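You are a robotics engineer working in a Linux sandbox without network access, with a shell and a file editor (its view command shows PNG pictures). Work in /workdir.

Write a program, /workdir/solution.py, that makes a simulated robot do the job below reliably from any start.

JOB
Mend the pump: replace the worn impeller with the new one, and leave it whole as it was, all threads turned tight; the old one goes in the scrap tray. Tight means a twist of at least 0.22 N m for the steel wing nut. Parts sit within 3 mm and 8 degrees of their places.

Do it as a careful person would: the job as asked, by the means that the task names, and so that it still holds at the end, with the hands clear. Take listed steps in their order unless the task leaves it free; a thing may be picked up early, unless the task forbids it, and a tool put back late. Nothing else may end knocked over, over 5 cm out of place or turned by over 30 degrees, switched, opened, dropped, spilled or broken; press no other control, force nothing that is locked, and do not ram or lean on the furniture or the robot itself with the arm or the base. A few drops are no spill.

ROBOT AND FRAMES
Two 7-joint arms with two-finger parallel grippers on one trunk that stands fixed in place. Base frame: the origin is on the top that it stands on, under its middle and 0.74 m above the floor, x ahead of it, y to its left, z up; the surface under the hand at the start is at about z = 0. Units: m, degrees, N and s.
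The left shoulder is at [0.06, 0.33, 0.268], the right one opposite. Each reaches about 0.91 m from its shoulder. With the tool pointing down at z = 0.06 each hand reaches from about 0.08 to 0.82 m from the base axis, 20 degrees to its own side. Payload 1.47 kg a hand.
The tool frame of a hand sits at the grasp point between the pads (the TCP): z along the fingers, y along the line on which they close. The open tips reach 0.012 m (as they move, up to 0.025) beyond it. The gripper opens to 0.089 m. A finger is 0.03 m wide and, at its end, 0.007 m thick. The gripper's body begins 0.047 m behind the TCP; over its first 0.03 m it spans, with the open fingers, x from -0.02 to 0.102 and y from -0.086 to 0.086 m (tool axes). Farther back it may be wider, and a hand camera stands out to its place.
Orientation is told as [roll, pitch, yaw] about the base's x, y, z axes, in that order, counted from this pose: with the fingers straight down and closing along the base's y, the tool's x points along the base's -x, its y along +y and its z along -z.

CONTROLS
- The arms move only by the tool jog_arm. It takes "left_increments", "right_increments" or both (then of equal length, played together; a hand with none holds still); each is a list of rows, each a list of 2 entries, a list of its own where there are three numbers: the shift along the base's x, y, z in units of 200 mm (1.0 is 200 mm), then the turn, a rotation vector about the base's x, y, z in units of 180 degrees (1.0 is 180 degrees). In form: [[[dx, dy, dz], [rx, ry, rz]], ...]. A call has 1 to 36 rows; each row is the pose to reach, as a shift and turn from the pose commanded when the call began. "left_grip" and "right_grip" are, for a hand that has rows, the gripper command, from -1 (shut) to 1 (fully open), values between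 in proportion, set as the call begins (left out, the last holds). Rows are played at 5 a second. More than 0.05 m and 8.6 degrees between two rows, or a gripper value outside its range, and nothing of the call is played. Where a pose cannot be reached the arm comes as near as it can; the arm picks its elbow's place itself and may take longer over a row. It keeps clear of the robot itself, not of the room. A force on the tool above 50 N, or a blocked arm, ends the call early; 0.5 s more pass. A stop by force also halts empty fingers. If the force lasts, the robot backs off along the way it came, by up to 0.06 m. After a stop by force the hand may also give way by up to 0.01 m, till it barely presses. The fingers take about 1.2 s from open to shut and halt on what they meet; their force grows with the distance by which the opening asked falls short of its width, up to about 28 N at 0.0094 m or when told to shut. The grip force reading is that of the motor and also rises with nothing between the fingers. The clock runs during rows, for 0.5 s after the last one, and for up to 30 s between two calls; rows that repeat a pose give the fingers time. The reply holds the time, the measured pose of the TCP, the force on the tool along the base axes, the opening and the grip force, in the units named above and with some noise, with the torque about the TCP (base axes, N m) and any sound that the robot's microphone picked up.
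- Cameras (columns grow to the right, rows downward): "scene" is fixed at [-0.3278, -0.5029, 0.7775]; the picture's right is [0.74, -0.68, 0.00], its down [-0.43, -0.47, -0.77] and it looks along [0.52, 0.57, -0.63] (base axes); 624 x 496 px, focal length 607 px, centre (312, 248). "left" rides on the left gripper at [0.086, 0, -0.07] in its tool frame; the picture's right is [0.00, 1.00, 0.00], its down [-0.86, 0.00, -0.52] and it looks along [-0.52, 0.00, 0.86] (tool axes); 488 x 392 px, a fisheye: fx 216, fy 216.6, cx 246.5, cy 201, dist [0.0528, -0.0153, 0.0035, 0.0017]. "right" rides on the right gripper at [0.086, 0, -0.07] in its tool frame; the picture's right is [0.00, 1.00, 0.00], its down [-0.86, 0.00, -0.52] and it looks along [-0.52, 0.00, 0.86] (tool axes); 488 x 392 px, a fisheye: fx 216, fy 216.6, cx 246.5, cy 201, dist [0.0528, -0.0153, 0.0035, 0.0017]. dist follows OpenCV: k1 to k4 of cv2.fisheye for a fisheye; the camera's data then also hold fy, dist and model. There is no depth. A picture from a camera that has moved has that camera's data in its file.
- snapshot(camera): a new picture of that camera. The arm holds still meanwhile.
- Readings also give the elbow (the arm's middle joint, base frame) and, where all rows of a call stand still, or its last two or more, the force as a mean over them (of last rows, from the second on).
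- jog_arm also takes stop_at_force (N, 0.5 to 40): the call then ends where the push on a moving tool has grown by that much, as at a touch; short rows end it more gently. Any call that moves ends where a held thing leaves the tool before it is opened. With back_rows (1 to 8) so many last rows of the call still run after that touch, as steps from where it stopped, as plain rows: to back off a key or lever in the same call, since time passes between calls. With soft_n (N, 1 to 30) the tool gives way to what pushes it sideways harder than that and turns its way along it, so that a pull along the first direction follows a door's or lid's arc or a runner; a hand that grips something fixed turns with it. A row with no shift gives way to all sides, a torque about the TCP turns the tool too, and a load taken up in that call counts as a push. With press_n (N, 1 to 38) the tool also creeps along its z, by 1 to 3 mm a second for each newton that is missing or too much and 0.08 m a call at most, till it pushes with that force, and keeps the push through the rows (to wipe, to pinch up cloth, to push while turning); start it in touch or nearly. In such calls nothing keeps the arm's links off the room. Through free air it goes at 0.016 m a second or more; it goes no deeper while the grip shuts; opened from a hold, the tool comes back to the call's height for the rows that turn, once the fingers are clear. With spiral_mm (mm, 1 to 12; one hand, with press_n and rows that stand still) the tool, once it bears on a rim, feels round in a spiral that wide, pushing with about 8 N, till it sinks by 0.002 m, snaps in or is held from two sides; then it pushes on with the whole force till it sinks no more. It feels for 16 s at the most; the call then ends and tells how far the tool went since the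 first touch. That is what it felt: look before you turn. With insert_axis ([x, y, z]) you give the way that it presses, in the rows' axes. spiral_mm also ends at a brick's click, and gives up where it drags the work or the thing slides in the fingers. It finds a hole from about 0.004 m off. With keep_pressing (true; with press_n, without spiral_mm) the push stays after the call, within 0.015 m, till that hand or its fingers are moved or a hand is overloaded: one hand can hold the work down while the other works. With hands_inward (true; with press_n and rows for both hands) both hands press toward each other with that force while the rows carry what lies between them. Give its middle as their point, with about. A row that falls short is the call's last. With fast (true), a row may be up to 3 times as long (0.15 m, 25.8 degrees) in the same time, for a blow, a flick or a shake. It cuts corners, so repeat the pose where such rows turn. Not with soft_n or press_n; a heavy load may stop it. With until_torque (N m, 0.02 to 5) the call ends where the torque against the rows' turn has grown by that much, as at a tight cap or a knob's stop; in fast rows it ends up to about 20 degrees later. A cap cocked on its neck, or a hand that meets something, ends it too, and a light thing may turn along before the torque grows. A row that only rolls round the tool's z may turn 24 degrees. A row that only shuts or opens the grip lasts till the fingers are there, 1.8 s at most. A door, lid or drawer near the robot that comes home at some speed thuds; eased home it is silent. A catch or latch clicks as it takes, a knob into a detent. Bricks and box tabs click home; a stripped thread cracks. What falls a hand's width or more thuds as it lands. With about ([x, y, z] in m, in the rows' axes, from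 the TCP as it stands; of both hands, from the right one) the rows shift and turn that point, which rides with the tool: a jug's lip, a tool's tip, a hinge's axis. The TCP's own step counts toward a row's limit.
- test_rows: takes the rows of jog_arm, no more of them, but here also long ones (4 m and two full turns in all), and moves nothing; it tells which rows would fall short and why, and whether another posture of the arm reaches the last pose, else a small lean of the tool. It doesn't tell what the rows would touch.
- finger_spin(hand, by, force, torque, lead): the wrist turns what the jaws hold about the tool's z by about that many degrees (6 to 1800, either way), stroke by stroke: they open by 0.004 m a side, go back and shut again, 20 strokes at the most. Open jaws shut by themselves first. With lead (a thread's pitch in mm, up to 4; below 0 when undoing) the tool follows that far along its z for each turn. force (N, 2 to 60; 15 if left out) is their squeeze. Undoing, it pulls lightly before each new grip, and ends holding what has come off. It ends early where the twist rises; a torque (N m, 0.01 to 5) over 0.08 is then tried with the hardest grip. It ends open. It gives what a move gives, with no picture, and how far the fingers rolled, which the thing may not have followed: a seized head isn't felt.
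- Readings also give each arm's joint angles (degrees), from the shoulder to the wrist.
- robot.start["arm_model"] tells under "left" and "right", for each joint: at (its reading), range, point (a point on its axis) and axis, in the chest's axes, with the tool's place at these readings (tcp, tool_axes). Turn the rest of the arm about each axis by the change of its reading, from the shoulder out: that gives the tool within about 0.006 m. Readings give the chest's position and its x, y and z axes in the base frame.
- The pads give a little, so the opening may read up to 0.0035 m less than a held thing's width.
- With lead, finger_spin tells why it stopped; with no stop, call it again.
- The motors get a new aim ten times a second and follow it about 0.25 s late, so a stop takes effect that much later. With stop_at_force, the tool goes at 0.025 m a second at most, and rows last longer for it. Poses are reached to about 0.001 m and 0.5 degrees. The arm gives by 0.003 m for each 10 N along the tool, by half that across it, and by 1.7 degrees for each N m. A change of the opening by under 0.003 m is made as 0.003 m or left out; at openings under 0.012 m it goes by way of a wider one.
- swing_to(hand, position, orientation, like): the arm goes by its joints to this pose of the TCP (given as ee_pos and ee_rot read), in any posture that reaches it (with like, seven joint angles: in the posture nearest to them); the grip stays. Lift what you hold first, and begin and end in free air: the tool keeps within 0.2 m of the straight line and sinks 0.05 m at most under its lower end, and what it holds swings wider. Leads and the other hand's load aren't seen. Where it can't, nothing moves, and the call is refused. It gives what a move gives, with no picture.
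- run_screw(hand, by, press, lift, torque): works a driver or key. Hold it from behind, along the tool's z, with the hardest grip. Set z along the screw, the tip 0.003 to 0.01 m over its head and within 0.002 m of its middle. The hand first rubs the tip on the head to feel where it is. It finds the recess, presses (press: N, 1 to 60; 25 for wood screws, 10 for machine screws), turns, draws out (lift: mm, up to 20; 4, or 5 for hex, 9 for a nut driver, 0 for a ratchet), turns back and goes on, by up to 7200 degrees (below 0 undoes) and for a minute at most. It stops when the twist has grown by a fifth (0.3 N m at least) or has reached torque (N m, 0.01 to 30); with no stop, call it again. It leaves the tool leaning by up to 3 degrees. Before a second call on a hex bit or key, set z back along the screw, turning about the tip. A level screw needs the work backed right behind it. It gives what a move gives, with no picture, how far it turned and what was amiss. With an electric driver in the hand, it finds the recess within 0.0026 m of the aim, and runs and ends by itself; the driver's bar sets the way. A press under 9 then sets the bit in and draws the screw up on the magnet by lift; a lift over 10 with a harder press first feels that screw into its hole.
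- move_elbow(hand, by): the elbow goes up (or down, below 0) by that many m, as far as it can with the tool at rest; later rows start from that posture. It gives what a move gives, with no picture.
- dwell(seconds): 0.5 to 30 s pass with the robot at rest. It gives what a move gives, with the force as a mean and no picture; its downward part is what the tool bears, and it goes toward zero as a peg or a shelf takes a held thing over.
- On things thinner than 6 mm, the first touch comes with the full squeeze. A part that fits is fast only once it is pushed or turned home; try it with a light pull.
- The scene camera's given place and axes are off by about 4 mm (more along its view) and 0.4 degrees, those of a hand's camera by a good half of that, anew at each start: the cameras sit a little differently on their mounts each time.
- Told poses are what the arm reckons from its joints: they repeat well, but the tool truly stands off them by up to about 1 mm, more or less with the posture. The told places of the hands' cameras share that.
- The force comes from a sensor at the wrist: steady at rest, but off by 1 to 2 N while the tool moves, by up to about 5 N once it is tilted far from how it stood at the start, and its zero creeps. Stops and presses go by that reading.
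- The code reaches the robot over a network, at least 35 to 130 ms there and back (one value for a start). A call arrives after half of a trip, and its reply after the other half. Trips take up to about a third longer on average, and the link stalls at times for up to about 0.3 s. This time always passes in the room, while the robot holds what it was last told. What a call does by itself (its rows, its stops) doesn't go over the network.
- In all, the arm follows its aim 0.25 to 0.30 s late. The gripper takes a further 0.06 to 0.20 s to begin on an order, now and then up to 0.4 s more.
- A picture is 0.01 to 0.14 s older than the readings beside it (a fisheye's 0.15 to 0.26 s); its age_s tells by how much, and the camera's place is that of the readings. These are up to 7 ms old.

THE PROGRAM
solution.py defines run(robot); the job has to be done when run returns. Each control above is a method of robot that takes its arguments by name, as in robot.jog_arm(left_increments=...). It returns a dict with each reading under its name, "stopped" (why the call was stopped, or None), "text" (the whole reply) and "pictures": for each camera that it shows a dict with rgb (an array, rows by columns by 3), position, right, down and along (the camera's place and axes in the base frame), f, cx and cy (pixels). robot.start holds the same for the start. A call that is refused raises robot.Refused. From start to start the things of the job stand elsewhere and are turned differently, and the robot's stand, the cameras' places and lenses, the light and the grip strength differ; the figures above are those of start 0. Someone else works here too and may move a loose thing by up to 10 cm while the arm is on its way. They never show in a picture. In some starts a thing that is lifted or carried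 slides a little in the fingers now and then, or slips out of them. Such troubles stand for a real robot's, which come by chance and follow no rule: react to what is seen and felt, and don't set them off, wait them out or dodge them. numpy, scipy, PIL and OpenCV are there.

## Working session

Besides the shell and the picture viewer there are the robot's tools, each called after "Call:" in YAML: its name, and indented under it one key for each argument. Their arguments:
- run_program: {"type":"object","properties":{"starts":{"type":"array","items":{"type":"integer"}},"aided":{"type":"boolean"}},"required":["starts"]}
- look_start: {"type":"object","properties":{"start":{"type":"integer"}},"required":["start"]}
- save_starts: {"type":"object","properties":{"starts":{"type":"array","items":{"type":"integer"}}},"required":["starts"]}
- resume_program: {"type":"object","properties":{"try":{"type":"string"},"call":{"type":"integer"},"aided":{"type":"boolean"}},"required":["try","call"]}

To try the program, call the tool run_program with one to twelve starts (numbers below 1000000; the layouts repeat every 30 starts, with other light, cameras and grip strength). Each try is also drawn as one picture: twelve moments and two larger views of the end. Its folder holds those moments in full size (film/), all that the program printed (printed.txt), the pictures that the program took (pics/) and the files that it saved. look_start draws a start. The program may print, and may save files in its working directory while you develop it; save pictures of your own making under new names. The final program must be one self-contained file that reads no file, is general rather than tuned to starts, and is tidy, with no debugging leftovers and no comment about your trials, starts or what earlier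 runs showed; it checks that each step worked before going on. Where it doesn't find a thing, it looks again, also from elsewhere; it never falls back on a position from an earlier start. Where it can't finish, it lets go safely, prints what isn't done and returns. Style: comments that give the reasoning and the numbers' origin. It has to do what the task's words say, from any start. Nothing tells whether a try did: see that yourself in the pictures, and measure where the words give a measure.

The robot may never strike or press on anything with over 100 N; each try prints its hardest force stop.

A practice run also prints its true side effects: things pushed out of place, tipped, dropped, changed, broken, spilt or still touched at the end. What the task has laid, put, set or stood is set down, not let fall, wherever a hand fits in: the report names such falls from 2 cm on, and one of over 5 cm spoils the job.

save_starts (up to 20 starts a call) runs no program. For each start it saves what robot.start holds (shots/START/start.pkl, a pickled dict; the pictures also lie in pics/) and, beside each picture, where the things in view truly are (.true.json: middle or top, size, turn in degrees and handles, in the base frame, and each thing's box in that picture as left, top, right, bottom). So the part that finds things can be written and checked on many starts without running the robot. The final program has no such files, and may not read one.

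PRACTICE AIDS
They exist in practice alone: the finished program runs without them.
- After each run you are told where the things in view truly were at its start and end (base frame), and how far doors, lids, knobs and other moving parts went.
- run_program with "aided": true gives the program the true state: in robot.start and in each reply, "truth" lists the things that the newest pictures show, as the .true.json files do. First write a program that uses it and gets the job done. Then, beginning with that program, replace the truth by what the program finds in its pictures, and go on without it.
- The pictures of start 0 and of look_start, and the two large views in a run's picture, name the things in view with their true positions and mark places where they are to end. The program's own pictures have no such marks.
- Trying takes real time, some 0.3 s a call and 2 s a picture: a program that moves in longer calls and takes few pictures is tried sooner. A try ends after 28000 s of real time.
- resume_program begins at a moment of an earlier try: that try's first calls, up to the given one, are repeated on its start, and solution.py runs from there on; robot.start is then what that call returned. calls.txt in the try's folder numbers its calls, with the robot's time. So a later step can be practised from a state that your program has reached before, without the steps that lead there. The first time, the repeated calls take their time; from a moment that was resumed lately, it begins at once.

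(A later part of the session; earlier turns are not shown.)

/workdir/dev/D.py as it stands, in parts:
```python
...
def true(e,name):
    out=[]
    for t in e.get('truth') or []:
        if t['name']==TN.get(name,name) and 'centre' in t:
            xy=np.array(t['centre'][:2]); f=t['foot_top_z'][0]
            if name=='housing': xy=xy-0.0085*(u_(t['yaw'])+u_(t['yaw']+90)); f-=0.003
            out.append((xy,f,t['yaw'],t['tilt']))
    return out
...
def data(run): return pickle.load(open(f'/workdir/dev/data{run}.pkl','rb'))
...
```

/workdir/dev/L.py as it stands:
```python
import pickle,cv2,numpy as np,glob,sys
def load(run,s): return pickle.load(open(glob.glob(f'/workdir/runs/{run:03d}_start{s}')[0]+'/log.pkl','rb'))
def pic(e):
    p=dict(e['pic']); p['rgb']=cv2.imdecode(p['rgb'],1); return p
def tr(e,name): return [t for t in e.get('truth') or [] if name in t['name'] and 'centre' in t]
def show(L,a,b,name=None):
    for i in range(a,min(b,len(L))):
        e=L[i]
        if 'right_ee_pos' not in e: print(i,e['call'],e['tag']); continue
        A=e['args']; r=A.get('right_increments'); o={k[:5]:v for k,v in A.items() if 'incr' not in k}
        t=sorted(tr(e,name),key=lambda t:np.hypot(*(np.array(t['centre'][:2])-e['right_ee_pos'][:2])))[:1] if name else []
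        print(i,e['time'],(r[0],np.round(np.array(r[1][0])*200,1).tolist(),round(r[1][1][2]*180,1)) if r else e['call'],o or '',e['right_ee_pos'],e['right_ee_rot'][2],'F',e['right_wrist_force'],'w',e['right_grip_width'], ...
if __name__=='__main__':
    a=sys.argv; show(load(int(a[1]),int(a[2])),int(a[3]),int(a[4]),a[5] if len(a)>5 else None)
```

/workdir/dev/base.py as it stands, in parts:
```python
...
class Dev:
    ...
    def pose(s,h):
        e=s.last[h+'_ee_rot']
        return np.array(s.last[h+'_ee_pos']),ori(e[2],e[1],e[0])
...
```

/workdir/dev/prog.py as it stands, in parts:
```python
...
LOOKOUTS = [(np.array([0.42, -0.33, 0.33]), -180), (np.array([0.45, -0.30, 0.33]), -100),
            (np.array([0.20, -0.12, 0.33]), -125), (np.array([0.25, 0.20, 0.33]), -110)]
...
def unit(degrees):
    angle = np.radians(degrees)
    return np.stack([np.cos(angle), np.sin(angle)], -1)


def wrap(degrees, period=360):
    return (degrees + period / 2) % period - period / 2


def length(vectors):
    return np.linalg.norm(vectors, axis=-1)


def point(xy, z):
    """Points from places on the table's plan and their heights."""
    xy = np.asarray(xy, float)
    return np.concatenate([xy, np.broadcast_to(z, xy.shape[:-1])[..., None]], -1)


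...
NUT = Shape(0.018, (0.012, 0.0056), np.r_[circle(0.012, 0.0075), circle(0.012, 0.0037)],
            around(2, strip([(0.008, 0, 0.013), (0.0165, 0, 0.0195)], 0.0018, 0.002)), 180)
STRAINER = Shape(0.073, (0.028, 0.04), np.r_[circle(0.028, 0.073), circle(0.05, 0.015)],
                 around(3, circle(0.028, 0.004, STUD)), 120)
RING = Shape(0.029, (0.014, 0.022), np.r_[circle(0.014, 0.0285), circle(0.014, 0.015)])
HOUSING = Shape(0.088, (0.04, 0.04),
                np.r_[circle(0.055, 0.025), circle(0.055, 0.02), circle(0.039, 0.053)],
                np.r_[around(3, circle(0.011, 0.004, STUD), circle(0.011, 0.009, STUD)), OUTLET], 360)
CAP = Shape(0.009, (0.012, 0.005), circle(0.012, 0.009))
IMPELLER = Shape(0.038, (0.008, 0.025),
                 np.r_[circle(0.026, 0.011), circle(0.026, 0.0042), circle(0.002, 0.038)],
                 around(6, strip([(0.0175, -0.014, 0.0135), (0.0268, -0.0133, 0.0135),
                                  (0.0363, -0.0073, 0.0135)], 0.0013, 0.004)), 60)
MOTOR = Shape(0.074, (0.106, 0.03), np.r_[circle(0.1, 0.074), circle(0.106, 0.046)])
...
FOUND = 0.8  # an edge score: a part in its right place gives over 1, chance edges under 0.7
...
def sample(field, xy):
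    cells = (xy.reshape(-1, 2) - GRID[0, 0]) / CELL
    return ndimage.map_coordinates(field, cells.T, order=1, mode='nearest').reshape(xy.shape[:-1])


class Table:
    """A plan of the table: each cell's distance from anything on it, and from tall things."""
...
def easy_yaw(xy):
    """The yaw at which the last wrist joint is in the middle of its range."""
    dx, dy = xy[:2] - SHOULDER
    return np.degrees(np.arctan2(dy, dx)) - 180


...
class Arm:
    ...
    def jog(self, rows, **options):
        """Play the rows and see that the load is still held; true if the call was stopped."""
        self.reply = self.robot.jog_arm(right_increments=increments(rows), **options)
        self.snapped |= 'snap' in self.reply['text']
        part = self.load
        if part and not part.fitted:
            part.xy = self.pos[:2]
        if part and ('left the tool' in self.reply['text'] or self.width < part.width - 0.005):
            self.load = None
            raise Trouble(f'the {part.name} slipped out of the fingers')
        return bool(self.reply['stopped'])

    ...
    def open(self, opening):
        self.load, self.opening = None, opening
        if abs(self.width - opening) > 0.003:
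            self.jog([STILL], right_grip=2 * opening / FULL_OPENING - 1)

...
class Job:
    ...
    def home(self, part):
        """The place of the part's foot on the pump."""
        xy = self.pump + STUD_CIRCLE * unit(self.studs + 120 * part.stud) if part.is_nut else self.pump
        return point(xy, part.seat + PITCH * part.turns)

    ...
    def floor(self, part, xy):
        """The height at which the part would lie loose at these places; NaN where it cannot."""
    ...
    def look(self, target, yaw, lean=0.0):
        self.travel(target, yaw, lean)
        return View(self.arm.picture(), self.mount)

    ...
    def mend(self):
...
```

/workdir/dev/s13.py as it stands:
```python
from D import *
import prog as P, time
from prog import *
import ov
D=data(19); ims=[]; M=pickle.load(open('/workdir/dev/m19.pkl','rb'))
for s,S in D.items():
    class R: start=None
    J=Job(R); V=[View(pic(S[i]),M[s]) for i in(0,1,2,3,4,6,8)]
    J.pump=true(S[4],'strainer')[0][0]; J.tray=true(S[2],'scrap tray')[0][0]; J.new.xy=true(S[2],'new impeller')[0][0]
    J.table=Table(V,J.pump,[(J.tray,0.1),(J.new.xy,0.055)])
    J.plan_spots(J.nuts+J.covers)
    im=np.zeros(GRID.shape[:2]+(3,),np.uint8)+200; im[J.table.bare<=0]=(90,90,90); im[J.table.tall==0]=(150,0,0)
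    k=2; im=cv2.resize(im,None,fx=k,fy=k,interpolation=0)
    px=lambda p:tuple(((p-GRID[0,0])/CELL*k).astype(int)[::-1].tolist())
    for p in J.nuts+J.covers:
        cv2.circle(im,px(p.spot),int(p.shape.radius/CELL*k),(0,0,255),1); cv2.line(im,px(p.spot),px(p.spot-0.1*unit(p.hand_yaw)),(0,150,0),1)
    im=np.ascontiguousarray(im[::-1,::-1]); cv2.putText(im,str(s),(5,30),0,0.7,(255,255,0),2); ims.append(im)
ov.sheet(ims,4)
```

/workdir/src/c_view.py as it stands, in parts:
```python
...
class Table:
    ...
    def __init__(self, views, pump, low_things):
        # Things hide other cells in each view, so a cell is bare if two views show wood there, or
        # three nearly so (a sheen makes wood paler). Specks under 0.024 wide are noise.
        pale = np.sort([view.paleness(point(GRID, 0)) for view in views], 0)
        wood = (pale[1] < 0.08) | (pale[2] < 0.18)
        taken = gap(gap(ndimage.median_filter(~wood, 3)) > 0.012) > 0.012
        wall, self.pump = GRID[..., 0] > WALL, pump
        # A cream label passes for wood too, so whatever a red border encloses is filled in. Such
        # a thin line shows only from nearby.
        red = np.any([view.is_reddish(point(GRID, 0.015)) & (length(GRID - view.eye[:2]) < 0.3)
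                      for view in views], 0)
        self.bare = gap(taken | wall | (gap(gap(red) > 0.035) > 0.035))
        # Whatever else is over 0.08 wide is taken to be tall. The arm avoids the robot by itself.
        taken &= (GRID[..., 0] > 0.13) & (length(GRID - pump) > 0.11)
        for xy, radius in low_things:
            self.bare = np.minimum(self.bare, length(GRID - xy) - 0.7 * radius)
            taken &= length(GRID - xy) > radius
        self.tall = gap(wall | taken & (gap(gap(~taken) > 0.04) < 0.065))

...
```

View /workdir/pics/a.png

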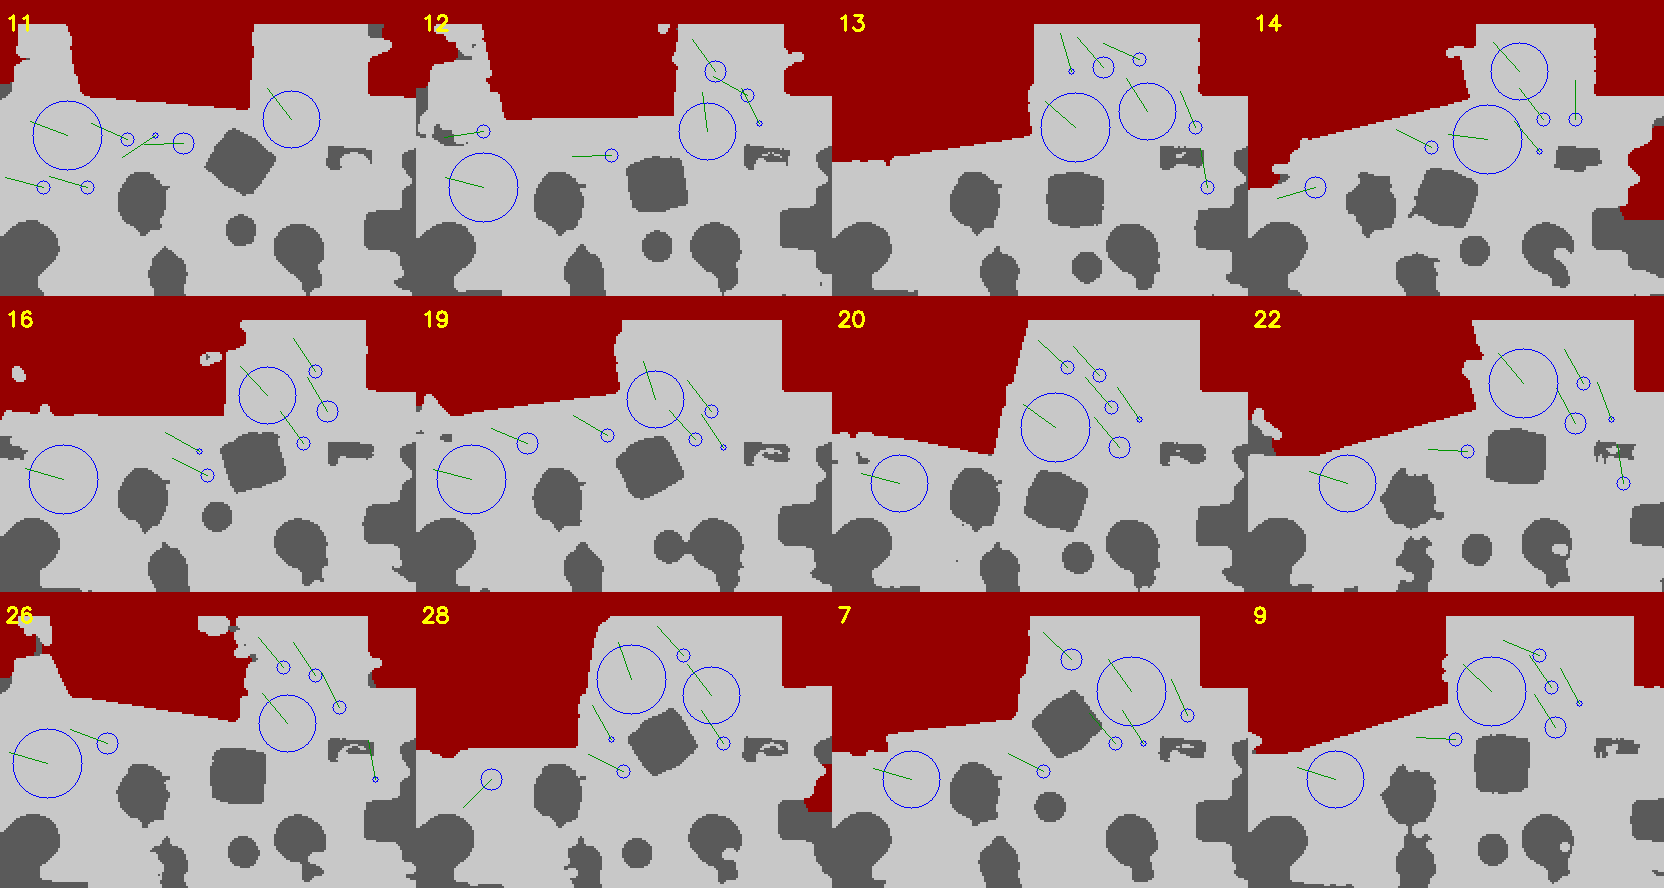

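```bash
cd /workdir; sed -i 's/(length(GRID - view.eye\[:2\]) < 0.3)/(length(GRID - view.eye[:2]) < 0.42)/' src/c_view.py
cat src/[a-e]_*.py > dev/prog.py; cd dev; time python s13.py
```

```text
real	0m6.693s
user	0m6.493s
sys	0m0.352s
```

View /workdir/pics/a.png

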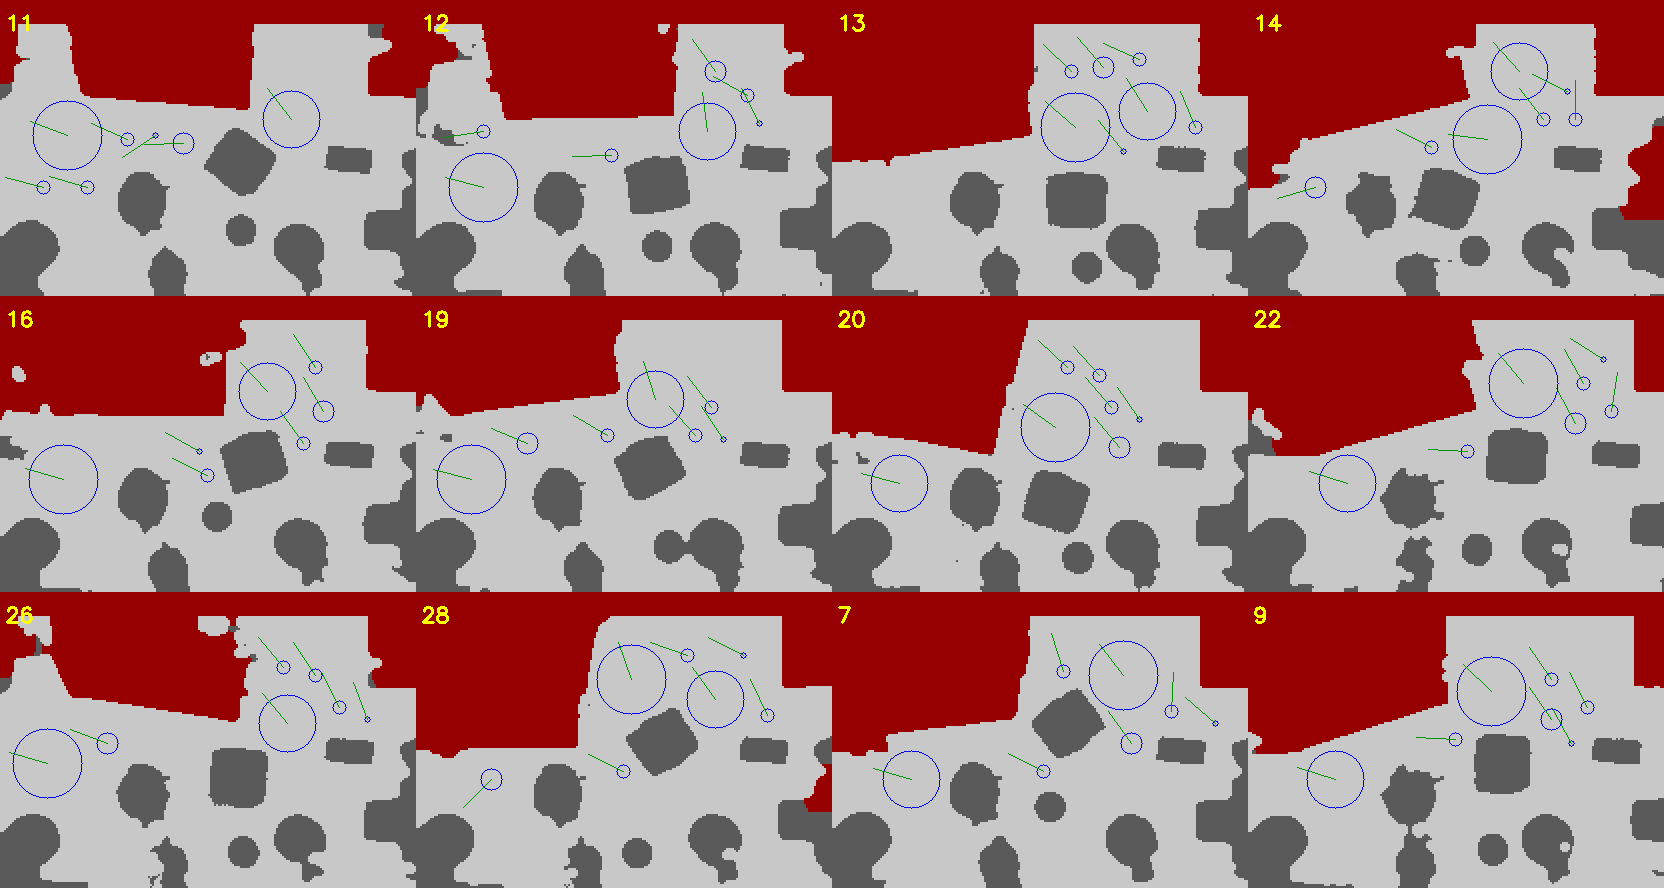

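```bash
cd /workdir/dev; cat > mock2.py <<'E'
from D import *
import prog as P
from prog import *
import sys, traceback
D=data(19); MM=pickle.load(open('/workdir/dev/m19.pkl','rb'))
st=pickle.load(open('/workdir/shots/0/start.pkl','rb'))
RealView=P.View
class M:
    class Refused(Exception): pass
    def __init__(s,C,new,tray,seed,pslip,pmove):
        s.rng=np.random.default_rng(seed); s.pslip=pslip; s.pmove=pmove
        s.start=st; s.p=np.array(st['right_ee_pos']); s.yaw=0; s.R=Rotation.identity(); s.w=0.089; s.n=0; s.held=None; s.t=0; s.C=C; s.tray=tray; s.calls=0; s.ev=[]
        s.T=[dict(name=n,shape=sh,xy=np.array(xy,float),z=z,yaw=y,hold=h,w=w,seat=z) for n,sh,xy,z,y,h,w in [('nut',NUT,C+0.062*unit(120*k),0.167,s.rng.uniform(0,180),0.0285,0.0145) for k in range(3)]+[('strainer',STRAINER,C,0.139,0,0.057,0.03),('wear ring',RING,C,0.148,0,0.028,0.0564),('housing',HOUSING,C,0.1,0,0.065,0.0496),('impeller cap',CAP,C,0.139,0,0.0275,0.018),('worn impeller',IMPELLER,C,0.112,10,0.04,0.0212),('new impeller',IMPELLER,new,0,33,0.04,0.0212),('motor',MOTOR,C,0,0,9,0)]]
    def out(s,stop=None,text=''):
        j7=easy_yaw(s.p)-s.yaw; assert abs(j7)<165 or s.t<12,j7
        s.calls+=1
        return dict(right_ee_pos=s.p.tolist(),right_ee_rot=s.R.as_euler('xyz',degrees=True).tolist(),right_grip_width=s.w,right_wrist_force=[0,0,0],stopped=stop,text=text,time=s.t,**{'right_joint angles':[0]*6+[j7]})
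    def free(s,t,xy,r):
        for _ in range(200):
            q=xy+r*s.rng.uniform(0.3,1)*unit(s.rng.uniform(0,360))
            if sample(s.table.bare,q)>t['shape'].radius and all(length(q-o['xy'])>o['shape'].radius+t['shape'].radius for o in s.T if o is not t): return q
            r*=1.01
    def jog_arm(s,right_increments=None,right_grip=None,**k):
        if not right_increments: return s.out()
        r=np.array(right_increments); assert len(r)<=36; s.t+=0.5+len(r)*0.2; stop=None; text=''
        d=np.diff(np.r_[np.zeros((1,2,3)),r],axis=0); assert (length(d[:,0])*0.2<0.05).all(); assert (length(d[:,1])*180<(24 if abs(d[:,1,:2]).max()==0 else 8.6)).all()
        if right_grip is not None:
            s.t+=1
            if right_grip==-1:
                t=min(s.T,key=lambda t:length(point(t['xy'],t['z']+t['hold'])-s.p))
                if length(point(t['xy'],t['z']+t['hold'])-s.p)<0.005:
                    s.held=t; s.w=t['w']
                    if t['name']=='nut':
                        off=wrap(s.yaw-t['yaw'],180); assert abs(off)<40,off; t['yaw']+=off
                else: s.w=0; s.ev.append('miss')
            else: s.held=None; s.w=(right_grip+1)/2*0.089
        sh,tu=r[-1,0]*0.2,r[-1,1]*180; h=s.held
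        if h:
            on=length(h['xy']-s.C)<0.07
            if 'nut' in h['name'] and on and h['z']<0.1729:
                if 'stop_at_force' in k and sh[2]>0: stop='f'; sh*=0
                if 'until_torque' in k and h['z']+sh[2]<0.167: stop='t'; f=(0.167-h['z'])/sh[2]; sh*=f; tu*=f
            if 'stop_at_force' in k and sh[2]<0:
                rest=(0.173 if 'nut' in h['name'] else 0.112 if 'ler' == h['name'][-3:] else h['seat']) if on else 0.004*(length(h['xy']-s.tray)<0.05)
                if h['z']+sh[2]<rest: sh[2]=rest-h['z']; stop='f'
            if 'cap' in h['name'] and on and h['z']<0.138: text='snap'
            h['xy']=h['xy']+sh[:2]; h['z']+=sh[2]; h['yaw']+=tu[2]
            if length(sh)>0.04 and s.rng.random()<s.pslip:
                h['xy']=s.free(h,h['xy'],0.04); h['z']=0; h['yaw']+=s.rng.uniform(-40,40); s.held=None; s.w=0; text='the held thing left the tool'; stop='left'; s.ev.append('slip '+h['name'])
        elif length(sh)>0.04 and s.rng.random()<s.pmove:
            t=min(s.T,key=lambda t:length(t['xy']-(s.p+sh)[:2]))
            if t['z']<0.002 and t['name']!='motor': t['xy']=s.free(t,t['xy'],0.1); t['yaw']+=s.rng.uniform(-60,60); s.ev.append('move '+t['name'])
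        s.p=s.p+sh; s.R=Rotation.from_rotvec(tu,degrees=True)*s.R; s.yaw+=tu[2]
        return s.out(stop,text)
    def dwell(s,seconds): s.t+=seconds; return s.out()
    def test_rows(s,**k): return dict(text='every row is in reach')
    def snapshot(s,camera):
        s.n+=1; o=s.out(); o['pictures']={camera:s}; return o
class Fake:
    def __init__(s,w,m): s.w=w; s.eye=w.p-point(0.086*unit(w.yaw),-0.07)
    def step_at(s,p): return 0.0005
    def centre(s,shape,guess,span,depth=0):
        for t in s.w.T:
            if t['shape'] is shape and abs(t['xy']-guess[:2]).max()<span and abs(t['z']-guess[2])<0.005: return np.r_[t['xy'],guess[2],guess[3]],1.2
        return guess,0.3
    def fit(s,shape,guess,span):
        for t in s.w.T:
            if t['shape'] is shape and abs(t['xy']-guess[:2]).max()<span and abs(t['z']-guess[2])<0.005: return np.r_[t['xy'],guess[2],guess[3]+wrap(t['yaw']-guess[3],shape.period or 1)],1.2
        return guess,0.3
    def confirms(s,part,pose,score):
        t=min((t for t in s.w.T if t['shape'] is part.shape),key=lambda t:length(t['xy']-pose[:2]))
        return score>FOUND and t['name'] in part.name
    def best(s,e,poses): return poses[np.argmin(abs(poses[:,3]))]
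    def polish(s,e,pose,steps): return pose,1
    def tray(s): return s.w.tray
    def sightings(s,part,floor):
        return [(np.r_[t['xy'],floor(t['xy']),t['yaw']],1.3) for t in s.w.T if t['name'] in part.name and length(t['xy']-s.eye[:2])<0.28 and np.isfinite(floor(t['xy']))]
tabs={}
for seed in range(int(sys.argv[1]),int(sys.argv[2])):
    k=list(D)[seed%12]; S=D[k]
    C=true(S[4],'strainer')[0][0]; tray=true(S[2],'scrap tray')[0][0]; new=true(S[2],'new impeller')[0][0]
    if k not in tabs: tabs[k]=Table([RealView(pic(S[i]),MM[k]) for i in(0,1,2,3,4,6,8)],C,[(tray,0.1),(new,0.055)])
    import copy
    w=M(C,new,tray,seed,float(sys.argv[3]),float(sys.argv[4])); w.table=tabs[k]
    P.View=Fake; Fake.is_grey=Fake.is_yellow=Fake.is_rusty=None
    J=Job(w)
    def survey():
        J.look(*LOOKOUTS[0]); J.pump=C; J.tray=tray; J.table=copy.deepcopy(tabs[k])
        for part in J.nuts+J.stack: part.xy=J.home(part)[:2]
        J.new.xy=new
    J.survey=survey
    out=[]; P.print=lambda x:out.append(x[:150])
    try: J.mend()
    except Exception: traceback.print_exc()
    print(seed,k,w.calls,w.n,round(w.t),w.ev,out)
E
time python mock2.py 0 12 0 0
```

```text
0 11 718 51 1192 [] ['The pump is mended.']
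1 12 720 51 1208 [] ['The pump is mended.']
2 13 748 51 1251 [] ['The pump is mended.']
3 14 722 51 1219 [] ['The pump is mended.']
4 16 712 51 1197 [] ['The pump is mended.']
5 19 709 51 1188 [] ['The pump is mended.']
6 20 761 51 1254 [] ['The pump is mended.']
7 22 748 51 1240 [] ['The pump is mended.']
8 26 721 51 1212 [] ['The pump is mended.']
9 28 753 51 1250 [] ['The pump is mended.']
10 7 750 51 1243 [] ['The pump is mended.']
11 9 724 51 1206 [] ['The pump is mended.']
real	0m17.410s
user	0m17.274s
sys	0m0.321s
```

```bash
cd /workdir/dev; time python mock2.py 0 48 0.08 0.05 2>&1 | sed 's/Trouble: the //g; s/ out of the fingers//g' | cut -c1-420
```

```text
Traceback (most recent call last):
  File "/workdir/dev/mock2.py", line 93, in <module>
    try: J.mend()
         ~~~~~~^^
  File "/workdir/dev/prog.py", line 1089, in mend
    while left and self.persist(*left[0][1:]):
                   ~~~~~~~~~~~~^^^^^^^^^^^^^^
  File "/workdir/dev/prog.py", line 1060, in persist
    self.take_stock(part)
    ~~~~~~~~~~~~~~~^^^^^^
  File "/workdir/dev/prog.py", line 1049, in take_stock
    part.fitted = length(part.xy - self.pump) < 0.12 and self.sits_on_pump(part)
                                                         ~~~~~~~~~~~~~~~~~^^^^^^
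  File "/workdir/dev/prog.py", line 727, in sits_on_pump
    pose, score = fit(part.shape, np.r_[home, 0], 0.006 if part.is_nut else span)
                  ~~~^^^^^^^^^^^^^^^^^^^^^^^^^^^^^^^^^^^^^^^^^^^^^^^^^^^^^^^^^^^^
  File "/workdir/dev/mock2.py", line 64, in centre
    if t['shape'] is shape and abs(t['xy']-guess[:2]).max()<span and abs(t['z']-guess[2])<0.005: return np.r_[t['xy'],guess[2],guess[3]],1.2
                                   ~~~~~~~^~~~~~~~~~
TypeError: unsupported operand type(s) for -: 'NoneType' and 'float'
Traceback (most recent call last):
  File "/workdir/dev/mock2.py", line 93, in <module>
    try: J.mend()
         ~~~~~~^^
  File "/workdir/dev/prog.py", line 1089, in mend
    while left and self.persist(*left[0][1:]):
                   ~~~~~~~~~~~~^^^^^^^^^^^^^^
  File "/workdir/dev/prog.py", line 1058, in persist
    self.free_hand()
    ~~~~~~~~~~~~~~^^
  File "/workdir/dev/prog.py", line 1037, in free_hand
    arm.back_off(max(OVER_PUMP + FINGER_TIP - arm.pos[2], 0))
    ~~~~~~~~~~~~^^^^^^^^^^^^^^^^^^^^^^^^^^^^^^^^^^^^^^^^^^^^^
  File "/workdir/dev/prog.py", line 489, in back_off
    self.move(backed_off(self.pos, self.yaw, self.lean, rise))
    ~~~~~~~~~^^^^^^^^^^^^^^^^^^^^^^^^^^^^^^^^^^^^^^^^^^^^^^^^^
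  File "/workdir/dev/prog.py", line 484, in move
    stopped = self.jog([self.row_to(pose[:3], *pose[3:]) for pose in leg], **options)
  File "/workdir/dev/prog.py", line 462, in jog
    self.reply = self.robot.jog_arm(right_increments=increments(rows), **options)
                 ~~~~~~~~~~~~~~~~~~^^^^^^^^^^^^^^^^^^^^^^^^^^^^^^^^^^^^^^^^^^^^^^
  File "/workdir/dev/mock2.py", line 51, in jog_arm
    t=min(s.T,key=lambda t:length(t['xy']-(s.p+sh)[:2]))
  File "/workdir/dev/mock2.py", line 51, in <lambda>
    t=min(s.T,key=lambda t:length(t['xy']-(s.p+sh)[:2]))
                                  ~~~~~~~^~~~~~~~~~~~~
TypeError: unsupported operand type(s) for -: 'NoneType' and 'float'
0 11 805 67 1294 ['move new impeller', 'move impeller cap', 'miss', 'move wear ring', 'miss', 'slip nut'] ['fingers shut to 0 m, not on the impeller cap', 'fingers shut to 0 m, not on the wear ring', 'third wing nut slipped', 'The pump is mended.']
1 12 900 80 1417 ['slip nut', 'slip nut', 'slip strainer', 'move strainer', 'miss', 'slip strainer', 'slip housing', 'move nut', 'miss'] ['first wing nut slipped', 'third wing nut slipped', 'strainer slipped', 'fingers shut to 0 m, not on the strainer', 'strainer slipped', 'housing slipped', 'fingers shut to 0 m, not on the first wing nut', 'The pump is mended.']
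2 13 817 63 1330 ['move new impeller', 'slip strainer', 'move strainer', 'slip nut'] ['strainer slipped', 'first wing nut slipped', 'The pump is mended.']
3 14 870 81 1381 ['move nut', 'slip impeller cap', 'move wear ring', 'miss', 'move wear ring', 'move wear ring', 'move wear ring', 'miss', 'move nut', 'slip strainer', 'slip strainer'] ['impeller cap slipped', 'fingers shut to 0 m, not on the wear ring', 'fingers shut to 0 m, not on the wear ring', 'strainer slipped', 'strainer slipped', 'The pump is mended.']
4 16 791 70 1276 ['slip worn impeller', 'move new impeller', 'move nut', 'slip nut'] ['worn impeller slipped', 'second wing nut slipped', 'The pump is mended.']
5 19 906 90 1412 ['slip nut', 'move nut', 'slip nut', 'slip nut', 'slip worn impeller', 'move new impeller', 'miss', 'move wear ring', 'slip strainer', 'slip strainer'] ['first wing nut slipped', 'second wing nut slipped', 'third wing nut slipped', 'worn impeller slipped', 'fingers shut to 0 m, not on the new impeller', 'strainer slipped', 'strainer slipped', 'The pump is mended.']
6 20 904 74 1414 ['slip nut', 'move nut', 'slip strainer', 'slip impeller cap', 'move strainer', 'slip nut'] ['first wing nut slipped', 'strainer slipped', 'impeller cap slipped', 'first wing nut slipped', 'The pump is mended.']
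7 22 1004 99 1533 ['move nut', 'slip nut', 'slip wear ring', 'slip wear ring', 'move wear ring', 'miss', 'move nut', 'move wear ring', 'slip impeller cap', 'slip impeller cap', 'slip wear ring', 'slip wear ring', 'move strainer', 'miss', 'move strainer', 'move nut'] ['third wing nut slipped', 'wear ring slipped', 'wear ring slipped', 'fingers shut to 0 m, not on the wear ring', 'impeller cap slipped', 'impeller cap s
8 26 762 59 1253 ['slip impeller cap', 'move wear ring', 'move strainer'] ['impeller cap slipped', 'The pump is mended.']
9 28 974 87 1523 ['slip nut', 'slip nut', 'slip nut', 'move nut', 'miss', 'slip wear ring', 'slip impeller cap', 'slip wear ring', 'slip wear ring', 'slip nut'] ['first wing nut slipped', 'third wing nut slipped', 'third wing nut slipped', 'fingers shut to 0 m, not on the third wing nut', 'wear ring slipped', 'impeller cap slipped', 'wear ring slipped', 'wear ring slipped', 'first wing nut slipped', 'The pump is mend
10 7 956 93 1469 ['move new impeller', 'miss', 'move nut', 'move wear ring', 'miss', 'move wear ring', 'move wear ring', 'slip wear ring', 'slip wear ring', 'slip wear ring', 'move strainer', 'miss', 'slip strainer', 'move strainer'] ['fingers shut to 0 m, not on the new impeller', 'fingers shut to 0 m, not on the wear ring', 'wear ring slipped', 'wear ring slipped', 'wear ring slipped', 'fingers shut to 0 m, not on 
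11 9 962 102 1476 ['slip housing', 'move housing', 'move housing', 'move housing', 'move impeller cap', 'slip worn impeller', 'move worn impeller', 'move worn impeller', 'move worn impeller', 'slip worn impeller', 'slip nut', 'slip nut', 'move nut', 'slip nut'] ['housing slipped', 'worn impeller slipped', 'worn impeller slipped', 'first wing nut slipped', 'second wing nut slipped', 'third wing nut slipped', 'The pump
12 11 884 83 1366 ['slip nut', 'slip impeller cap', 'move new impeller', 'move new impeller', 'miss', 'move housing', 'move housing', 'miss', 'slip wear ring', 'move wear ring', 'slip strainer'] ['first wing nut slipped', 'impeller cap slipped', 'fingers shut to 0 m, not on the new impeller', 'fingers shut to 0 m, not on the housing', 'wear ring slipped', 'strainer slipped', 'The pump is mended.']
13 12 309 21 488 ['slip nut', 'slip housing'] ['third wing nut slipped', 'housing slipped']
14 13 406 36 614 ['slip nut', 'slip nut', 'move nut', 'slip nut', 'move nut', 'move strainer', 'slip housing', 'slip housing'] ['first wing nut slipped', 'first wing nut slipped', 'second wing nut slipped', 'housing slipped', 'housing slipped']
15 14 808 66 1318 ['move new impeller', 'move nut', 'move nut', 'slip wear ring', 'slip wear ring', 'slip housing'] ['wear ring slipped', 'wear ring slipped', 'housing slipped', 'The pump is mended.']
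16 16 544 59 769 ['slip nut', 'slip nut', 'slip wear ring', 'slip wear ring', 'slip impeller cap', 'slip impeller cap', 'slip impeller cap', 'move impeller cap', 'move impeller cap', 'move impeller cap', 'slip impeller cap', 'slip impeller cap'] ['first wing nut slipped', 'second wing nut slipped', 'wear ring slipped', 'wear ring slipped', 'impeller cap slipped', 'impeller cap slipped', 'impeller cap slipped', 'impel
17 19 972 98 1509 ['slip nut', 'move nut', 'move nut', 'slip strainer', 'move strainer', 'slip impeller cap', 'move impeller cap', 'miss', 'move impeller cap', 'slip impeller cap', 'move impeller cap', 'move housing', 'slip housing', 'slip nut', 'slip nut']Traceback (most recent call last):
  File "/workdir/dev/mock2.py", line 93, in <module>
    try: J.mend()
         ~~~~~~^^
  File "/workdir/dev/prog.py", line 1089, in mend
    while left and self.persist(*left[0][1:]):
                   ~~~~~~~~~~~~^^^^^^^^^^^^^^
  File "/workdir/dev/prog.py", line 1061, in persist
    step(part)
    ~~~~^^^^^^
  File "/workdir/dev/prog.py", line 981, in put_on
    self.pick_up(part)
    ~~~~~~~~~~~~^^^^^^
  File "/workdir/dev/prog.py", line 850, in pick_up
    self.grasp(part, self.arm.yaw + (self.wings_off(part) if part.is_nut else 0))
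    ~~~~~~~~~~^^^^^^^^^^^^^^^^^^^^^^^^^^^^^^^^^^^^^^^^^^^^^^^^^^^^^^^^^^^^^^^^^^^
  File "/workdir/dev/prog.py", line 829, in grasp
    self.travel(backed_off(target, yaw, arm.lean, 0.045), yaw, arm.lean)
    ~~~~~~~~~~~^^^^^^^^^^^^^^^^^^^^^^^^^^^^^^^^^^^^^^^^^^^^^^^^^^^^^^^^^
  File "/workdir/dev/prog.py", line 594, in travel
    arm.move(backed_off(target, yaw, lean, top - target[2]), yaw, lean)
    ~~~~~~~~^^^^^^^^^^^^^^^^^^^^^^^^^^^^^^^^^^^^^^^^^^^^^^^^^^^^^^^^^^^
  File "/workdir/dev/prog.py", line 484, in move
    stopped = self.jog([self.row_to(pose[:3], *pose[3:]) for pose in leg], **options)
  File "/workdir/dev/prog.py", line 462, in jog
    self.reply = self.robot.jog_arm(right_increments=increments(rows), **options)
                 ~~~~~~~~~~~~~~~~~~^^^^^^^^^^^^^^^^^^^^^^^^^^^^^^^^^^^^^^^^^^^^^^
  File "/workdir/dev/mock2.py", line 54, in jog_arm
    return s.out(stop,text)
           ~~~~~^^^^^^^^^^^
  File "/workdir/dev/mock2.py", line 15, in out
    j7=easy_yaw(s.p)-s.yaw; assert abs(j7)<165 or s.t<12,j7
                                   ^^^^^^^^^^^^^^^^^^^^^
AssertionError: -170.70248744385276
Traceback (most recent call last):
  File "/workdir/dev/mock2.py", line 93, in <module>
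    try: J.mend()
         ~~~~~~^^
  File "/workdir/dev/prog.py", line 1089, in mend
    while left and self.persist(*left[0][1:]):
                   ~~~~~~~~~~~~^^^^^^^^^^^^^^
  File "/workdir/dev/prog.py", line 1060, in persist
    self.take_stock(part)
    ~~~~~~~~~~~~~~~^^^^^^
  File "/workdir/dev/prog.py", line 1049, in take_stock
    part.fitted = length(part.xy - self.pump) < 0.12 and self.sits_on_pump(part)
                                                         ~~~~~~~~~~~~~~~~~^^^^^^
  File "/workdir/dev/prog.py", line 727, in sits_on_pump
    pose, score = fit(part.shape, np.r_[home, 0], 0.006 if part.is_nut else span)
                  ~~~^^^^^^^^^^^^^^^^^^^^^^^^^^^^^^^^^^^^^^^^^^^^^^^^^^^^^^^^^^^^
  File "/workdir/dev/mock2.py", line 64, in centre
    if t['shape'] is shape and abs(t['xy']-guess[:2]).max()<span and abs(t['z']-guess[2])<0.005: return np.r_[t['xy'],guess[2],guess[3]],1.2
                                   ~~~~~~~^~~~~~~~~~
TypeError: unsupported operand type(s) for -: 'NoneType' and 'float'
Traceback (most recent call last):
  File "/workdir/dev/mock2.py", line 93, in <module>
    try: J.mend()
         ~~~~~~^^
  File "/workdir/dev/prog.py", line 1089, in mend
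    while left and self.persist(*left[0][1:]):
                   ~~~~~~~~~~~~^^^^^^^^^^^^^^
  File "/workdir/dev/prog.py", line 1060, in persist
    self.take_stock(part)
    ~~~~~~~~~~~~~~~^^^^^^
  File "/workdir/dev/prog.py", line 1049, in take_stock
    part.fitted = length(part.xy - self.pump) < 0.12 and self.sits_on_pump(part)
                                                         ~~~~~~~~~~~~~~~~~^^^^^^
  File "/workdir/dev/prog.py", line 727, in sits_on_pump
    pose, score = fit(part.shape, np.r_[home, 0], 0.006 if part.is_nut else span)
                  ~~~^^^^^^^^^^^^^^^^^^^^^^^^^^^^^^^^^^^^^^^^^^^^^^^^^^^^^^^^^^^^
  File "/workdir/dev/mock2.py", line 64, in centre
    if t['shape'] is shape and abs(t['xy']-guess[:2]).max()<span and abs(t['z']-guess[2])<0.005: return np.r_[t['xy'],guess[2],guess[3]],1.2
                                   ~~~~~~~^~~~~~~~~~
TypeError: unsupported operand type(s) for -: 'NoneType' and 'float'
 ['first wing nut slipped', 'strainer slipped', 'impeller cap slipped', 'fingers shut to 0 m, not on the impeller cap', 'impeller cap slipped', 'housing slipped', 'first wing nut slipped', 'third wing nut slipped', 'The pump is mended.']
18 20 906 78 1408 ['move wear ring', 'slip worn impeller', 'move worn impeller', 'miss', 'slip new impeller', 'slip nut'] ['worn impeller slipped', 'fingers shut to 0 m, not on the worn impeller', 'new impeller slipped', 'first wing nut slipped', 'The pump is mended.']
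19 22 904 78 1412 ['slip nut', 'move nut', 'slip strainer', 'slip housing', 'slip housing', 'slip worn impeller', 'slip wear ring'] ['second wing nut slipped', 'strainer slipped', 'housing slipped', 'housing slipped', 'worn impeller slipped', 'wear ring slipped', 'The pump is mended.']
20 26 937 99 1440 ['slip nut', 'move nut', 'move impeller cap', 'slip worn impeller', 'move worn impeller', 'miss', 'move housing', 'miss', 'slip wear ring', 'slip wear ring', 'move nut'] ['second wing nut slipped', 'worn impeller slipped', 'fingers shut to 0 m, not on the worn impeller', 'fingers shut to 0 m, not on the housing', 'wear ring slipped', 'wear ring slipped', 'The pump is mended.']
21 28 830 68 1334 ['move nut', 'move strainer', 'slip wear ring', 'slip nut'] ['wear ring slipped', 'second wing nut slipped', 'The pump is mended.']
22 7 901 78 1410 ['slip nut', 'move strainer', 'slip new impeller', 'move housing', 'miss', 'slip nut', 'move nut', 'move nut', 'miss', 'move nut'] ['first wing nut slipped', 'new impeller slipped', 'fingers shut to 0 m, not on the housing', 'first wing nut slipped', 'fingers shut to 0 m, not on the third wing nut', 'The pump is mended.']
23 9 817 71 1299 ['move nut', 'move nut', 'slip worn impeller', 'move worn impeller', 'move new impeller', 'miss', 'move new impeller', 'slip new impeller'] ['worn impeller slipped', 'fingers shut to 0 m, not on the new impeller', 'new impeller slipped', 'The pump is mended.']
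24 11 818 67 1304 ['slip nut', 'slip strainer', 'slip nut', 'move nut', 'miss'] ['second wing nut slipped', 'strainer slipped', 'second wing nut slipped', 'fingers shut to 0 m, not on the third wing nut', 'The pump is mended.']
25 12 932 93 1469 ['move new impeller', 'slip nut', 'move nut', 'move nut', 'slip impeller cap', 'slip impeller cap', 'slip impeller cap', 'move impeller cap', 'move impeller cap', 'slip housing', 'slip nut', 'move nut', 'slip nut'] ['second wing nut slipped', 'impeller cap slipped', 'impeller cap slipped', 'impeller cap slipped', 'housing slipped', 'third wing nut slipped', 'third wing nut slipped', 'The pump is men
26 13 872 78 1365 ['move housing', 'slip worn impeller', 'slip worn impeller', 'slip housing', 'slip wear ring', 'move nut'] ['worn impeller slipped', 'worn impeller slipped', 'housing slipped', 'wear ring slipped', 'The pump is mended.']
27 14 840 75 1346 ['move nut', 'move nut', 'slip wear ring', 'slip wear ring', 'slip worn impeller', 'move wear ring', 'miss'] ['wear ring slipped', 'wear ring slipped', 'worn impeller slipped', 'fingers shut to 0 m, not on the wear ring', 'The pump is mended.']
28 16 788 67 1281 ['move new impeller', 'slip nut', 'move nut', 'move wear ring', 'move strainer', 'miss', 'move strainer'] ['first wing nut slipped', 'fingers shut to 0 m, not on the strainer', 'The pump is mended.']
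29 19 1038 108 1578 ['slip nut', 'move nut', 'move nut', 'slip nut', 'slip nut', 'move wear ring', 'slip impeller cap', 'move impeller cap', 'miss', 'slip worn impeller', 'slip impeller cap', 'move impeller cap', 'slip impeller cap', 'slip wear ring', 'slip nut', 'move nut', 'miss', 'slip nut'] ['first wing nut slipped', 'third wing nut slipped', 'third wing nut slipped', 'impeller cap slipped', 'fingers shut to 0 m,
30 20 507 42 737 ['move housing', 'move housing', 'miss', 'slip nut', 'move nut'] ['fingers shut to 0 m, not on the housing', 'first wing nut slipped']
31 22 303 17 477 ['move nut', 'slip strainer', 'move strainer', 'slip housing'] ['strainer slipped', 'housing slipped']
32 26 898 77 1421 ['slip nut', 'slip nut', 'slip wear ring', 'slip new impeller', 'slip wear ring', 'slip nut', 'move nut', 'miss'] ['second wing nut slipped', 'second wing nut slipped', 'wear ring slipped', 'new impeller slipped', 'wear ring slipped', 'third wing nut slipped', 'fingers shut to 0 m, not on the third wing nut', 'The pump is mended.']
33 28 559 55 793 ['slip nut', 'slip housing', 'slip impeller cap', 'slip new impeller', 'slip impeller cap', 'move housing', 'miss', 'slip housing'] ['first wing nut slipped', 'housing slipped', 'impeller cap slipped', 'new impeller slipped', 'impeller cap slipped', 'fingers shut to 0 m, not on the housing', 'housing slipped']
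34 7 1084 116 1604 ['slip nut', 'slip housing', 'move housing', 'move housing', 'miss', 'slip worn impeller', 'slip worn impeller', 'move worn impeller', 'miss', 'move worn impeller', 'move worn impeller', 'miss', 'move new impeller', 'miss', 'move strainer', 'miss', 'move strainer', 'miss', 'move strainer', 'miss', 'slip nut'] ['third wing nut slipped', 'housing slipped', 'fingers shut to 0 m, not on the housing', '
  File "/workdir/dev/mock2.py", line 93, in <module>
    try: J.mend()
         ~~~~~~^^
  File "/workdir/dev/prog.py", line 1089, in mend
    while left and self.persist(*left[0][1:]):
                   ~~~~~~~~~~~~^^^^^^^^^^^^^^
  File "/workdir/dev/prog.py", line 1060, in persist
    self.take_stock(part)
    ~~~~~~~~~~~~~~~^^^^^^
  File "/workdir/dev/prog.py", line 1049, in take_stock
    part.fitted = length(part.xy - self.pump) < 0.12 and self.sits_on_pump(part)
                                                         ~~~~~~~~~~~~~~~~~^^^^^^
  File "/workdir/dev/prog.py", line 727, in sits_on_pump
    pose, score = fit(part.shape, np.r_[home, 0], 0.006 if part.is_nut else span)
                  ~~~^^^^^^^^^^^^^^^^^^^^^^^^^^^^^^^^^^^^^^^^^^^^^^^^^^^^^^^^^^^^
  File "/workdir/dev/mock2.py", line 64, in centre
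    if t['shape'] is shape and abs(t['xy']-guess[:2]).max()<span and abs(t['z']-guess[2])<0.005: return np.r_[t['xy'],guess[2],guess[3]],1.2
                                   ~~~~~~~^~~~~~~~~~
TypeError: unsupported operand type(s) for -: 'NoneType' and 'float'
Traceback (most recent call last):
  File "/workdir/dev/mock2.py", line 93, in <module>
    try: J.mend()
         ~~~~~~^^
  File "/workdir/dev/prog.py", line 1089, in mend
    while left and self.persist(*left[0][1:]):
                   ~~~~~~~~~~~~^^^^^^^^^^^^^^
  File "/workdir/dev/prog.py", line 1060, in persist
    self.take_stock(part)
    ~~~~~~~~~~~~~~~^^^^^^
  File "/workdir/dev/prog.py", line 1049, in take_stock
    part.fitted = length(part.xy - self.pump) < 0.12 and self.sits_on_pump(part)
                                                         ~~~~~~~~~~~~~~~~~^^^^^^
  File "/workdir/dev/prog.py", line 727, in sits_on_pump
    pose, score = fit(part.shape, np.r_[home, 0], 0.006 if part.is_nut else span)
                  ~~~^^^^^^^^^^^^^^^^^^^^^^^^^^^^^^^^^^^^^^^^^^^^^^^^^^^^^^^^^^^^
  File "/workdir/dev/mock2.py", line 64, in centre
    if t['shape'] is shape and abs(t['xy']-guess[:2]).max()<span and abs(t['z']-guess[2])<0.005: return np.r_[t['xy'],guess[2],guess[3]],1.2
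                                   ~~~~~~~^~~~~~~~~~
TypeError: unsupported operand type(s) for -: 'NoneType' and 'float'
Traceback (most recent call last):
  File "/workdir/dev/mock2.py", line 93, in <module>
    try: J.mend()
         ~~~~~~^^
  File "/workdir/dev/prog.py", line 1089, in mend
    while left and self.persist(*left[0][1:]):
                   ~~~~~~~~~~~~^^^^^^^^^^^^^^
  File "/workdir/dev/prog.py", line 1060, in persist
    self.take_stock(part)
    ~~~~~~~~~~~~~~~^^^^^^
  File "/workdir/dev/prog.py", line 1049, in take_stock
    part.fitted = length(part.xy - self.pump) < 0.12 and self.sits_on_pump(part)
                                                         ~~~~~~~~~~~~~~~~~^^^^^^
  File "/workdir/dev/prog.py", line 727, in sits_on_pump
    pose, score = fit(part.shape, np.r_[home, 0], 0.006 if part.is_nut else span)
                  ~~~^^^^^^^^^^^^^^^^^^^^^^^^^^^^^^^^^^^^^^^^^^^^^^^^^^^^^^^^^^^^
  File "/workdir/dev/mock2.py", line 64, in centre
    if t['shape'] is shape and abs(t['xy']-guess[:2]).max()<span and abs(t['z']-guess[2])<0.005: return np.r_[t['xy'],guess[2],guess[3]],1.2
                                   ~~~~~~~^~~~~~~~~~
TypeError: unsupported operand type(s) for -: 'NoneType' and 'float'

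35 9 938 98 1421 ['slip worn impeller', 'slip worn impeller', 'slip worn impeller', 'slip worn impeller', 'move impeller cap', 'miss', 'move impeller cap', 'move impeller cap', 'move impeller cap', 'move impeller cap', 'slip wear ring', 'slip nut'] ['worn impeller slipped', 'worn impeller slipped', 'worn impeller slipped', 'worn impeller slipped', 'fingers shut to 0 m, not on the impeller cap', 'wear ring slipped', '
36 11 953 97 1451 ['slip strainer', 'slip wear ring', 'slip wear ring', 'slip wear ring', 'slip worn impeller', 'move worn impeller', 'miss', 'slip impeller cap', 'move impeller cap', 'move impeller cap', 'slip strainer', 'move nut'] ['strainer slipped', 'wear ring slipped', 'wear ring slipped', 'wear ring slipped', 'worn impeller slipped', 'fingers shut to 0 m, not on the worn impeller', 'impeller cap slipped', 'str
37 12 910 84 1458 ['slip nut', 'move nut', 'slip nut', 'slip nut', 'slip nut', 'move nut', 'slip wear ring', 'slip impeller cap', 'move impeller cap', 'miss', 'move impeller cap'] ['second wing nut slipped', 'second wing nut slipped', 'second wing nut slipped', 'third wing nut slipped', 'wear ring slipped', 'impeller cap slipped', 'fingers shut to 0 m, not on the impeller cap', 'The pump is mended.']
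38 13 438 37 656 ['slip nut', 'slip strainer', 'slip strainer', 'slip wear ring', 'slip wear ring', 'move wear ring', 'slip wear ring', 'slip housing'] ['first wing nut slipped', 'strainer slipped', 'strainer slipped', 'wear ring slipped', 'wear ring slipped', 'wear ring slipped', 'housing slipped']
39 14 412 43 595 ['slip strainer', 'move strainer', 'move strainer', 'move strainer', 'move strainer', 'slip wear ring', 'slip housing'] ['strainer slipped', 'strainer is not to be found', 'wear ring slipped', 'housing slipped']
40 16 735 56 1220 ['move nut', 'move new impeller', 'move impeller cap'] ['The pump is mended.']
41 19 843 73 1345 ['slip nut', 'slip wear ring', 'move wear ring', 'miss', 'slip strainer', 'slip nut', 'move nut', 'miss'] ['second wing nut slipped', 'wear ring slipped', 'fingers shut to 0 m, not on the wear ring', 'strainer slipped', 'third wing nut slipped', 'fingers shut to 0 m, not on the third wing nut', 'The pump is mended.']
42 20 840 67 1340 ['slip nut', 'move nut', 'slip wear ring', 'move wear ring', 'move nut', 'move nut'] ['third wing nut slipped', 'wear ring slipped', 'The pump is mended.']
43 22 526 55 743 ['move nut', 'slip nut', 'slip strainer', 'slip wear ring', 'move housing', 'slip worn impeller', 'move worn impeller', 'miss', 'slip housing'] ['second wing nut slipped', 'strainer slipped', 'wear ring slipped', 'worn impeller slipped', 'fingers shut to 0 m, not on the worn impeller', 'housing slipped']
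44 26 950 94 1479 ['slip worn impeller', 'slip new impeller', 'slip new impeller', 'slip strainer', 'move strainer', 'slip strainer', 'move strainer', 'miss', 'move nut', 'miss', 'slip nut'] ['worn impeller slipped', 'new impeller slipped', 'new impeller slipped', 'strainer slipped', 'strainer slipped', 'fingers shut to 0 m, not on the strainer', 'fingers shut to 0 m, not on the first wing nut', 'third wing nut slipp
45 28 908 82 1429 ['slip nut', 'slip nut', 'move impeller cap', 'slip worn impeller', 'slip worn impeller', 'move strainer', 'move nut'] ['second wing nut slipped', 'second wing nut slipped', 'worn impeller slipped', 'worn impeller slipped', 'The pump is mended.']
46 7 922 85 1466 ['slip nut', 'move nut', 'move nut', 'slip impeller cap', 'slip nut', 'move nut', 'move nut', 'move nut', 'slip nut', 'move nut', 'move nut', 'miss', 'move nut'] ['first wing nut slipped', 'impeller cap slipped', 'first wing nut slipped', 'third wing nut slipped', 'fingers shut to 0 m, not on the third wing nut', 'The pump is mended.']
47 9 778 63 1266 ['slip wear ring', 'move impeller cap', 'move impeller cap', 'miss', 'move nut', 'move nut'] ['wear ring slipped', 'fingers shut to 0 m, not on the impeller cap', 'The pump is mended.']
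real	0m52.272s
user	0m52.148s
sys	0m0.305s
```

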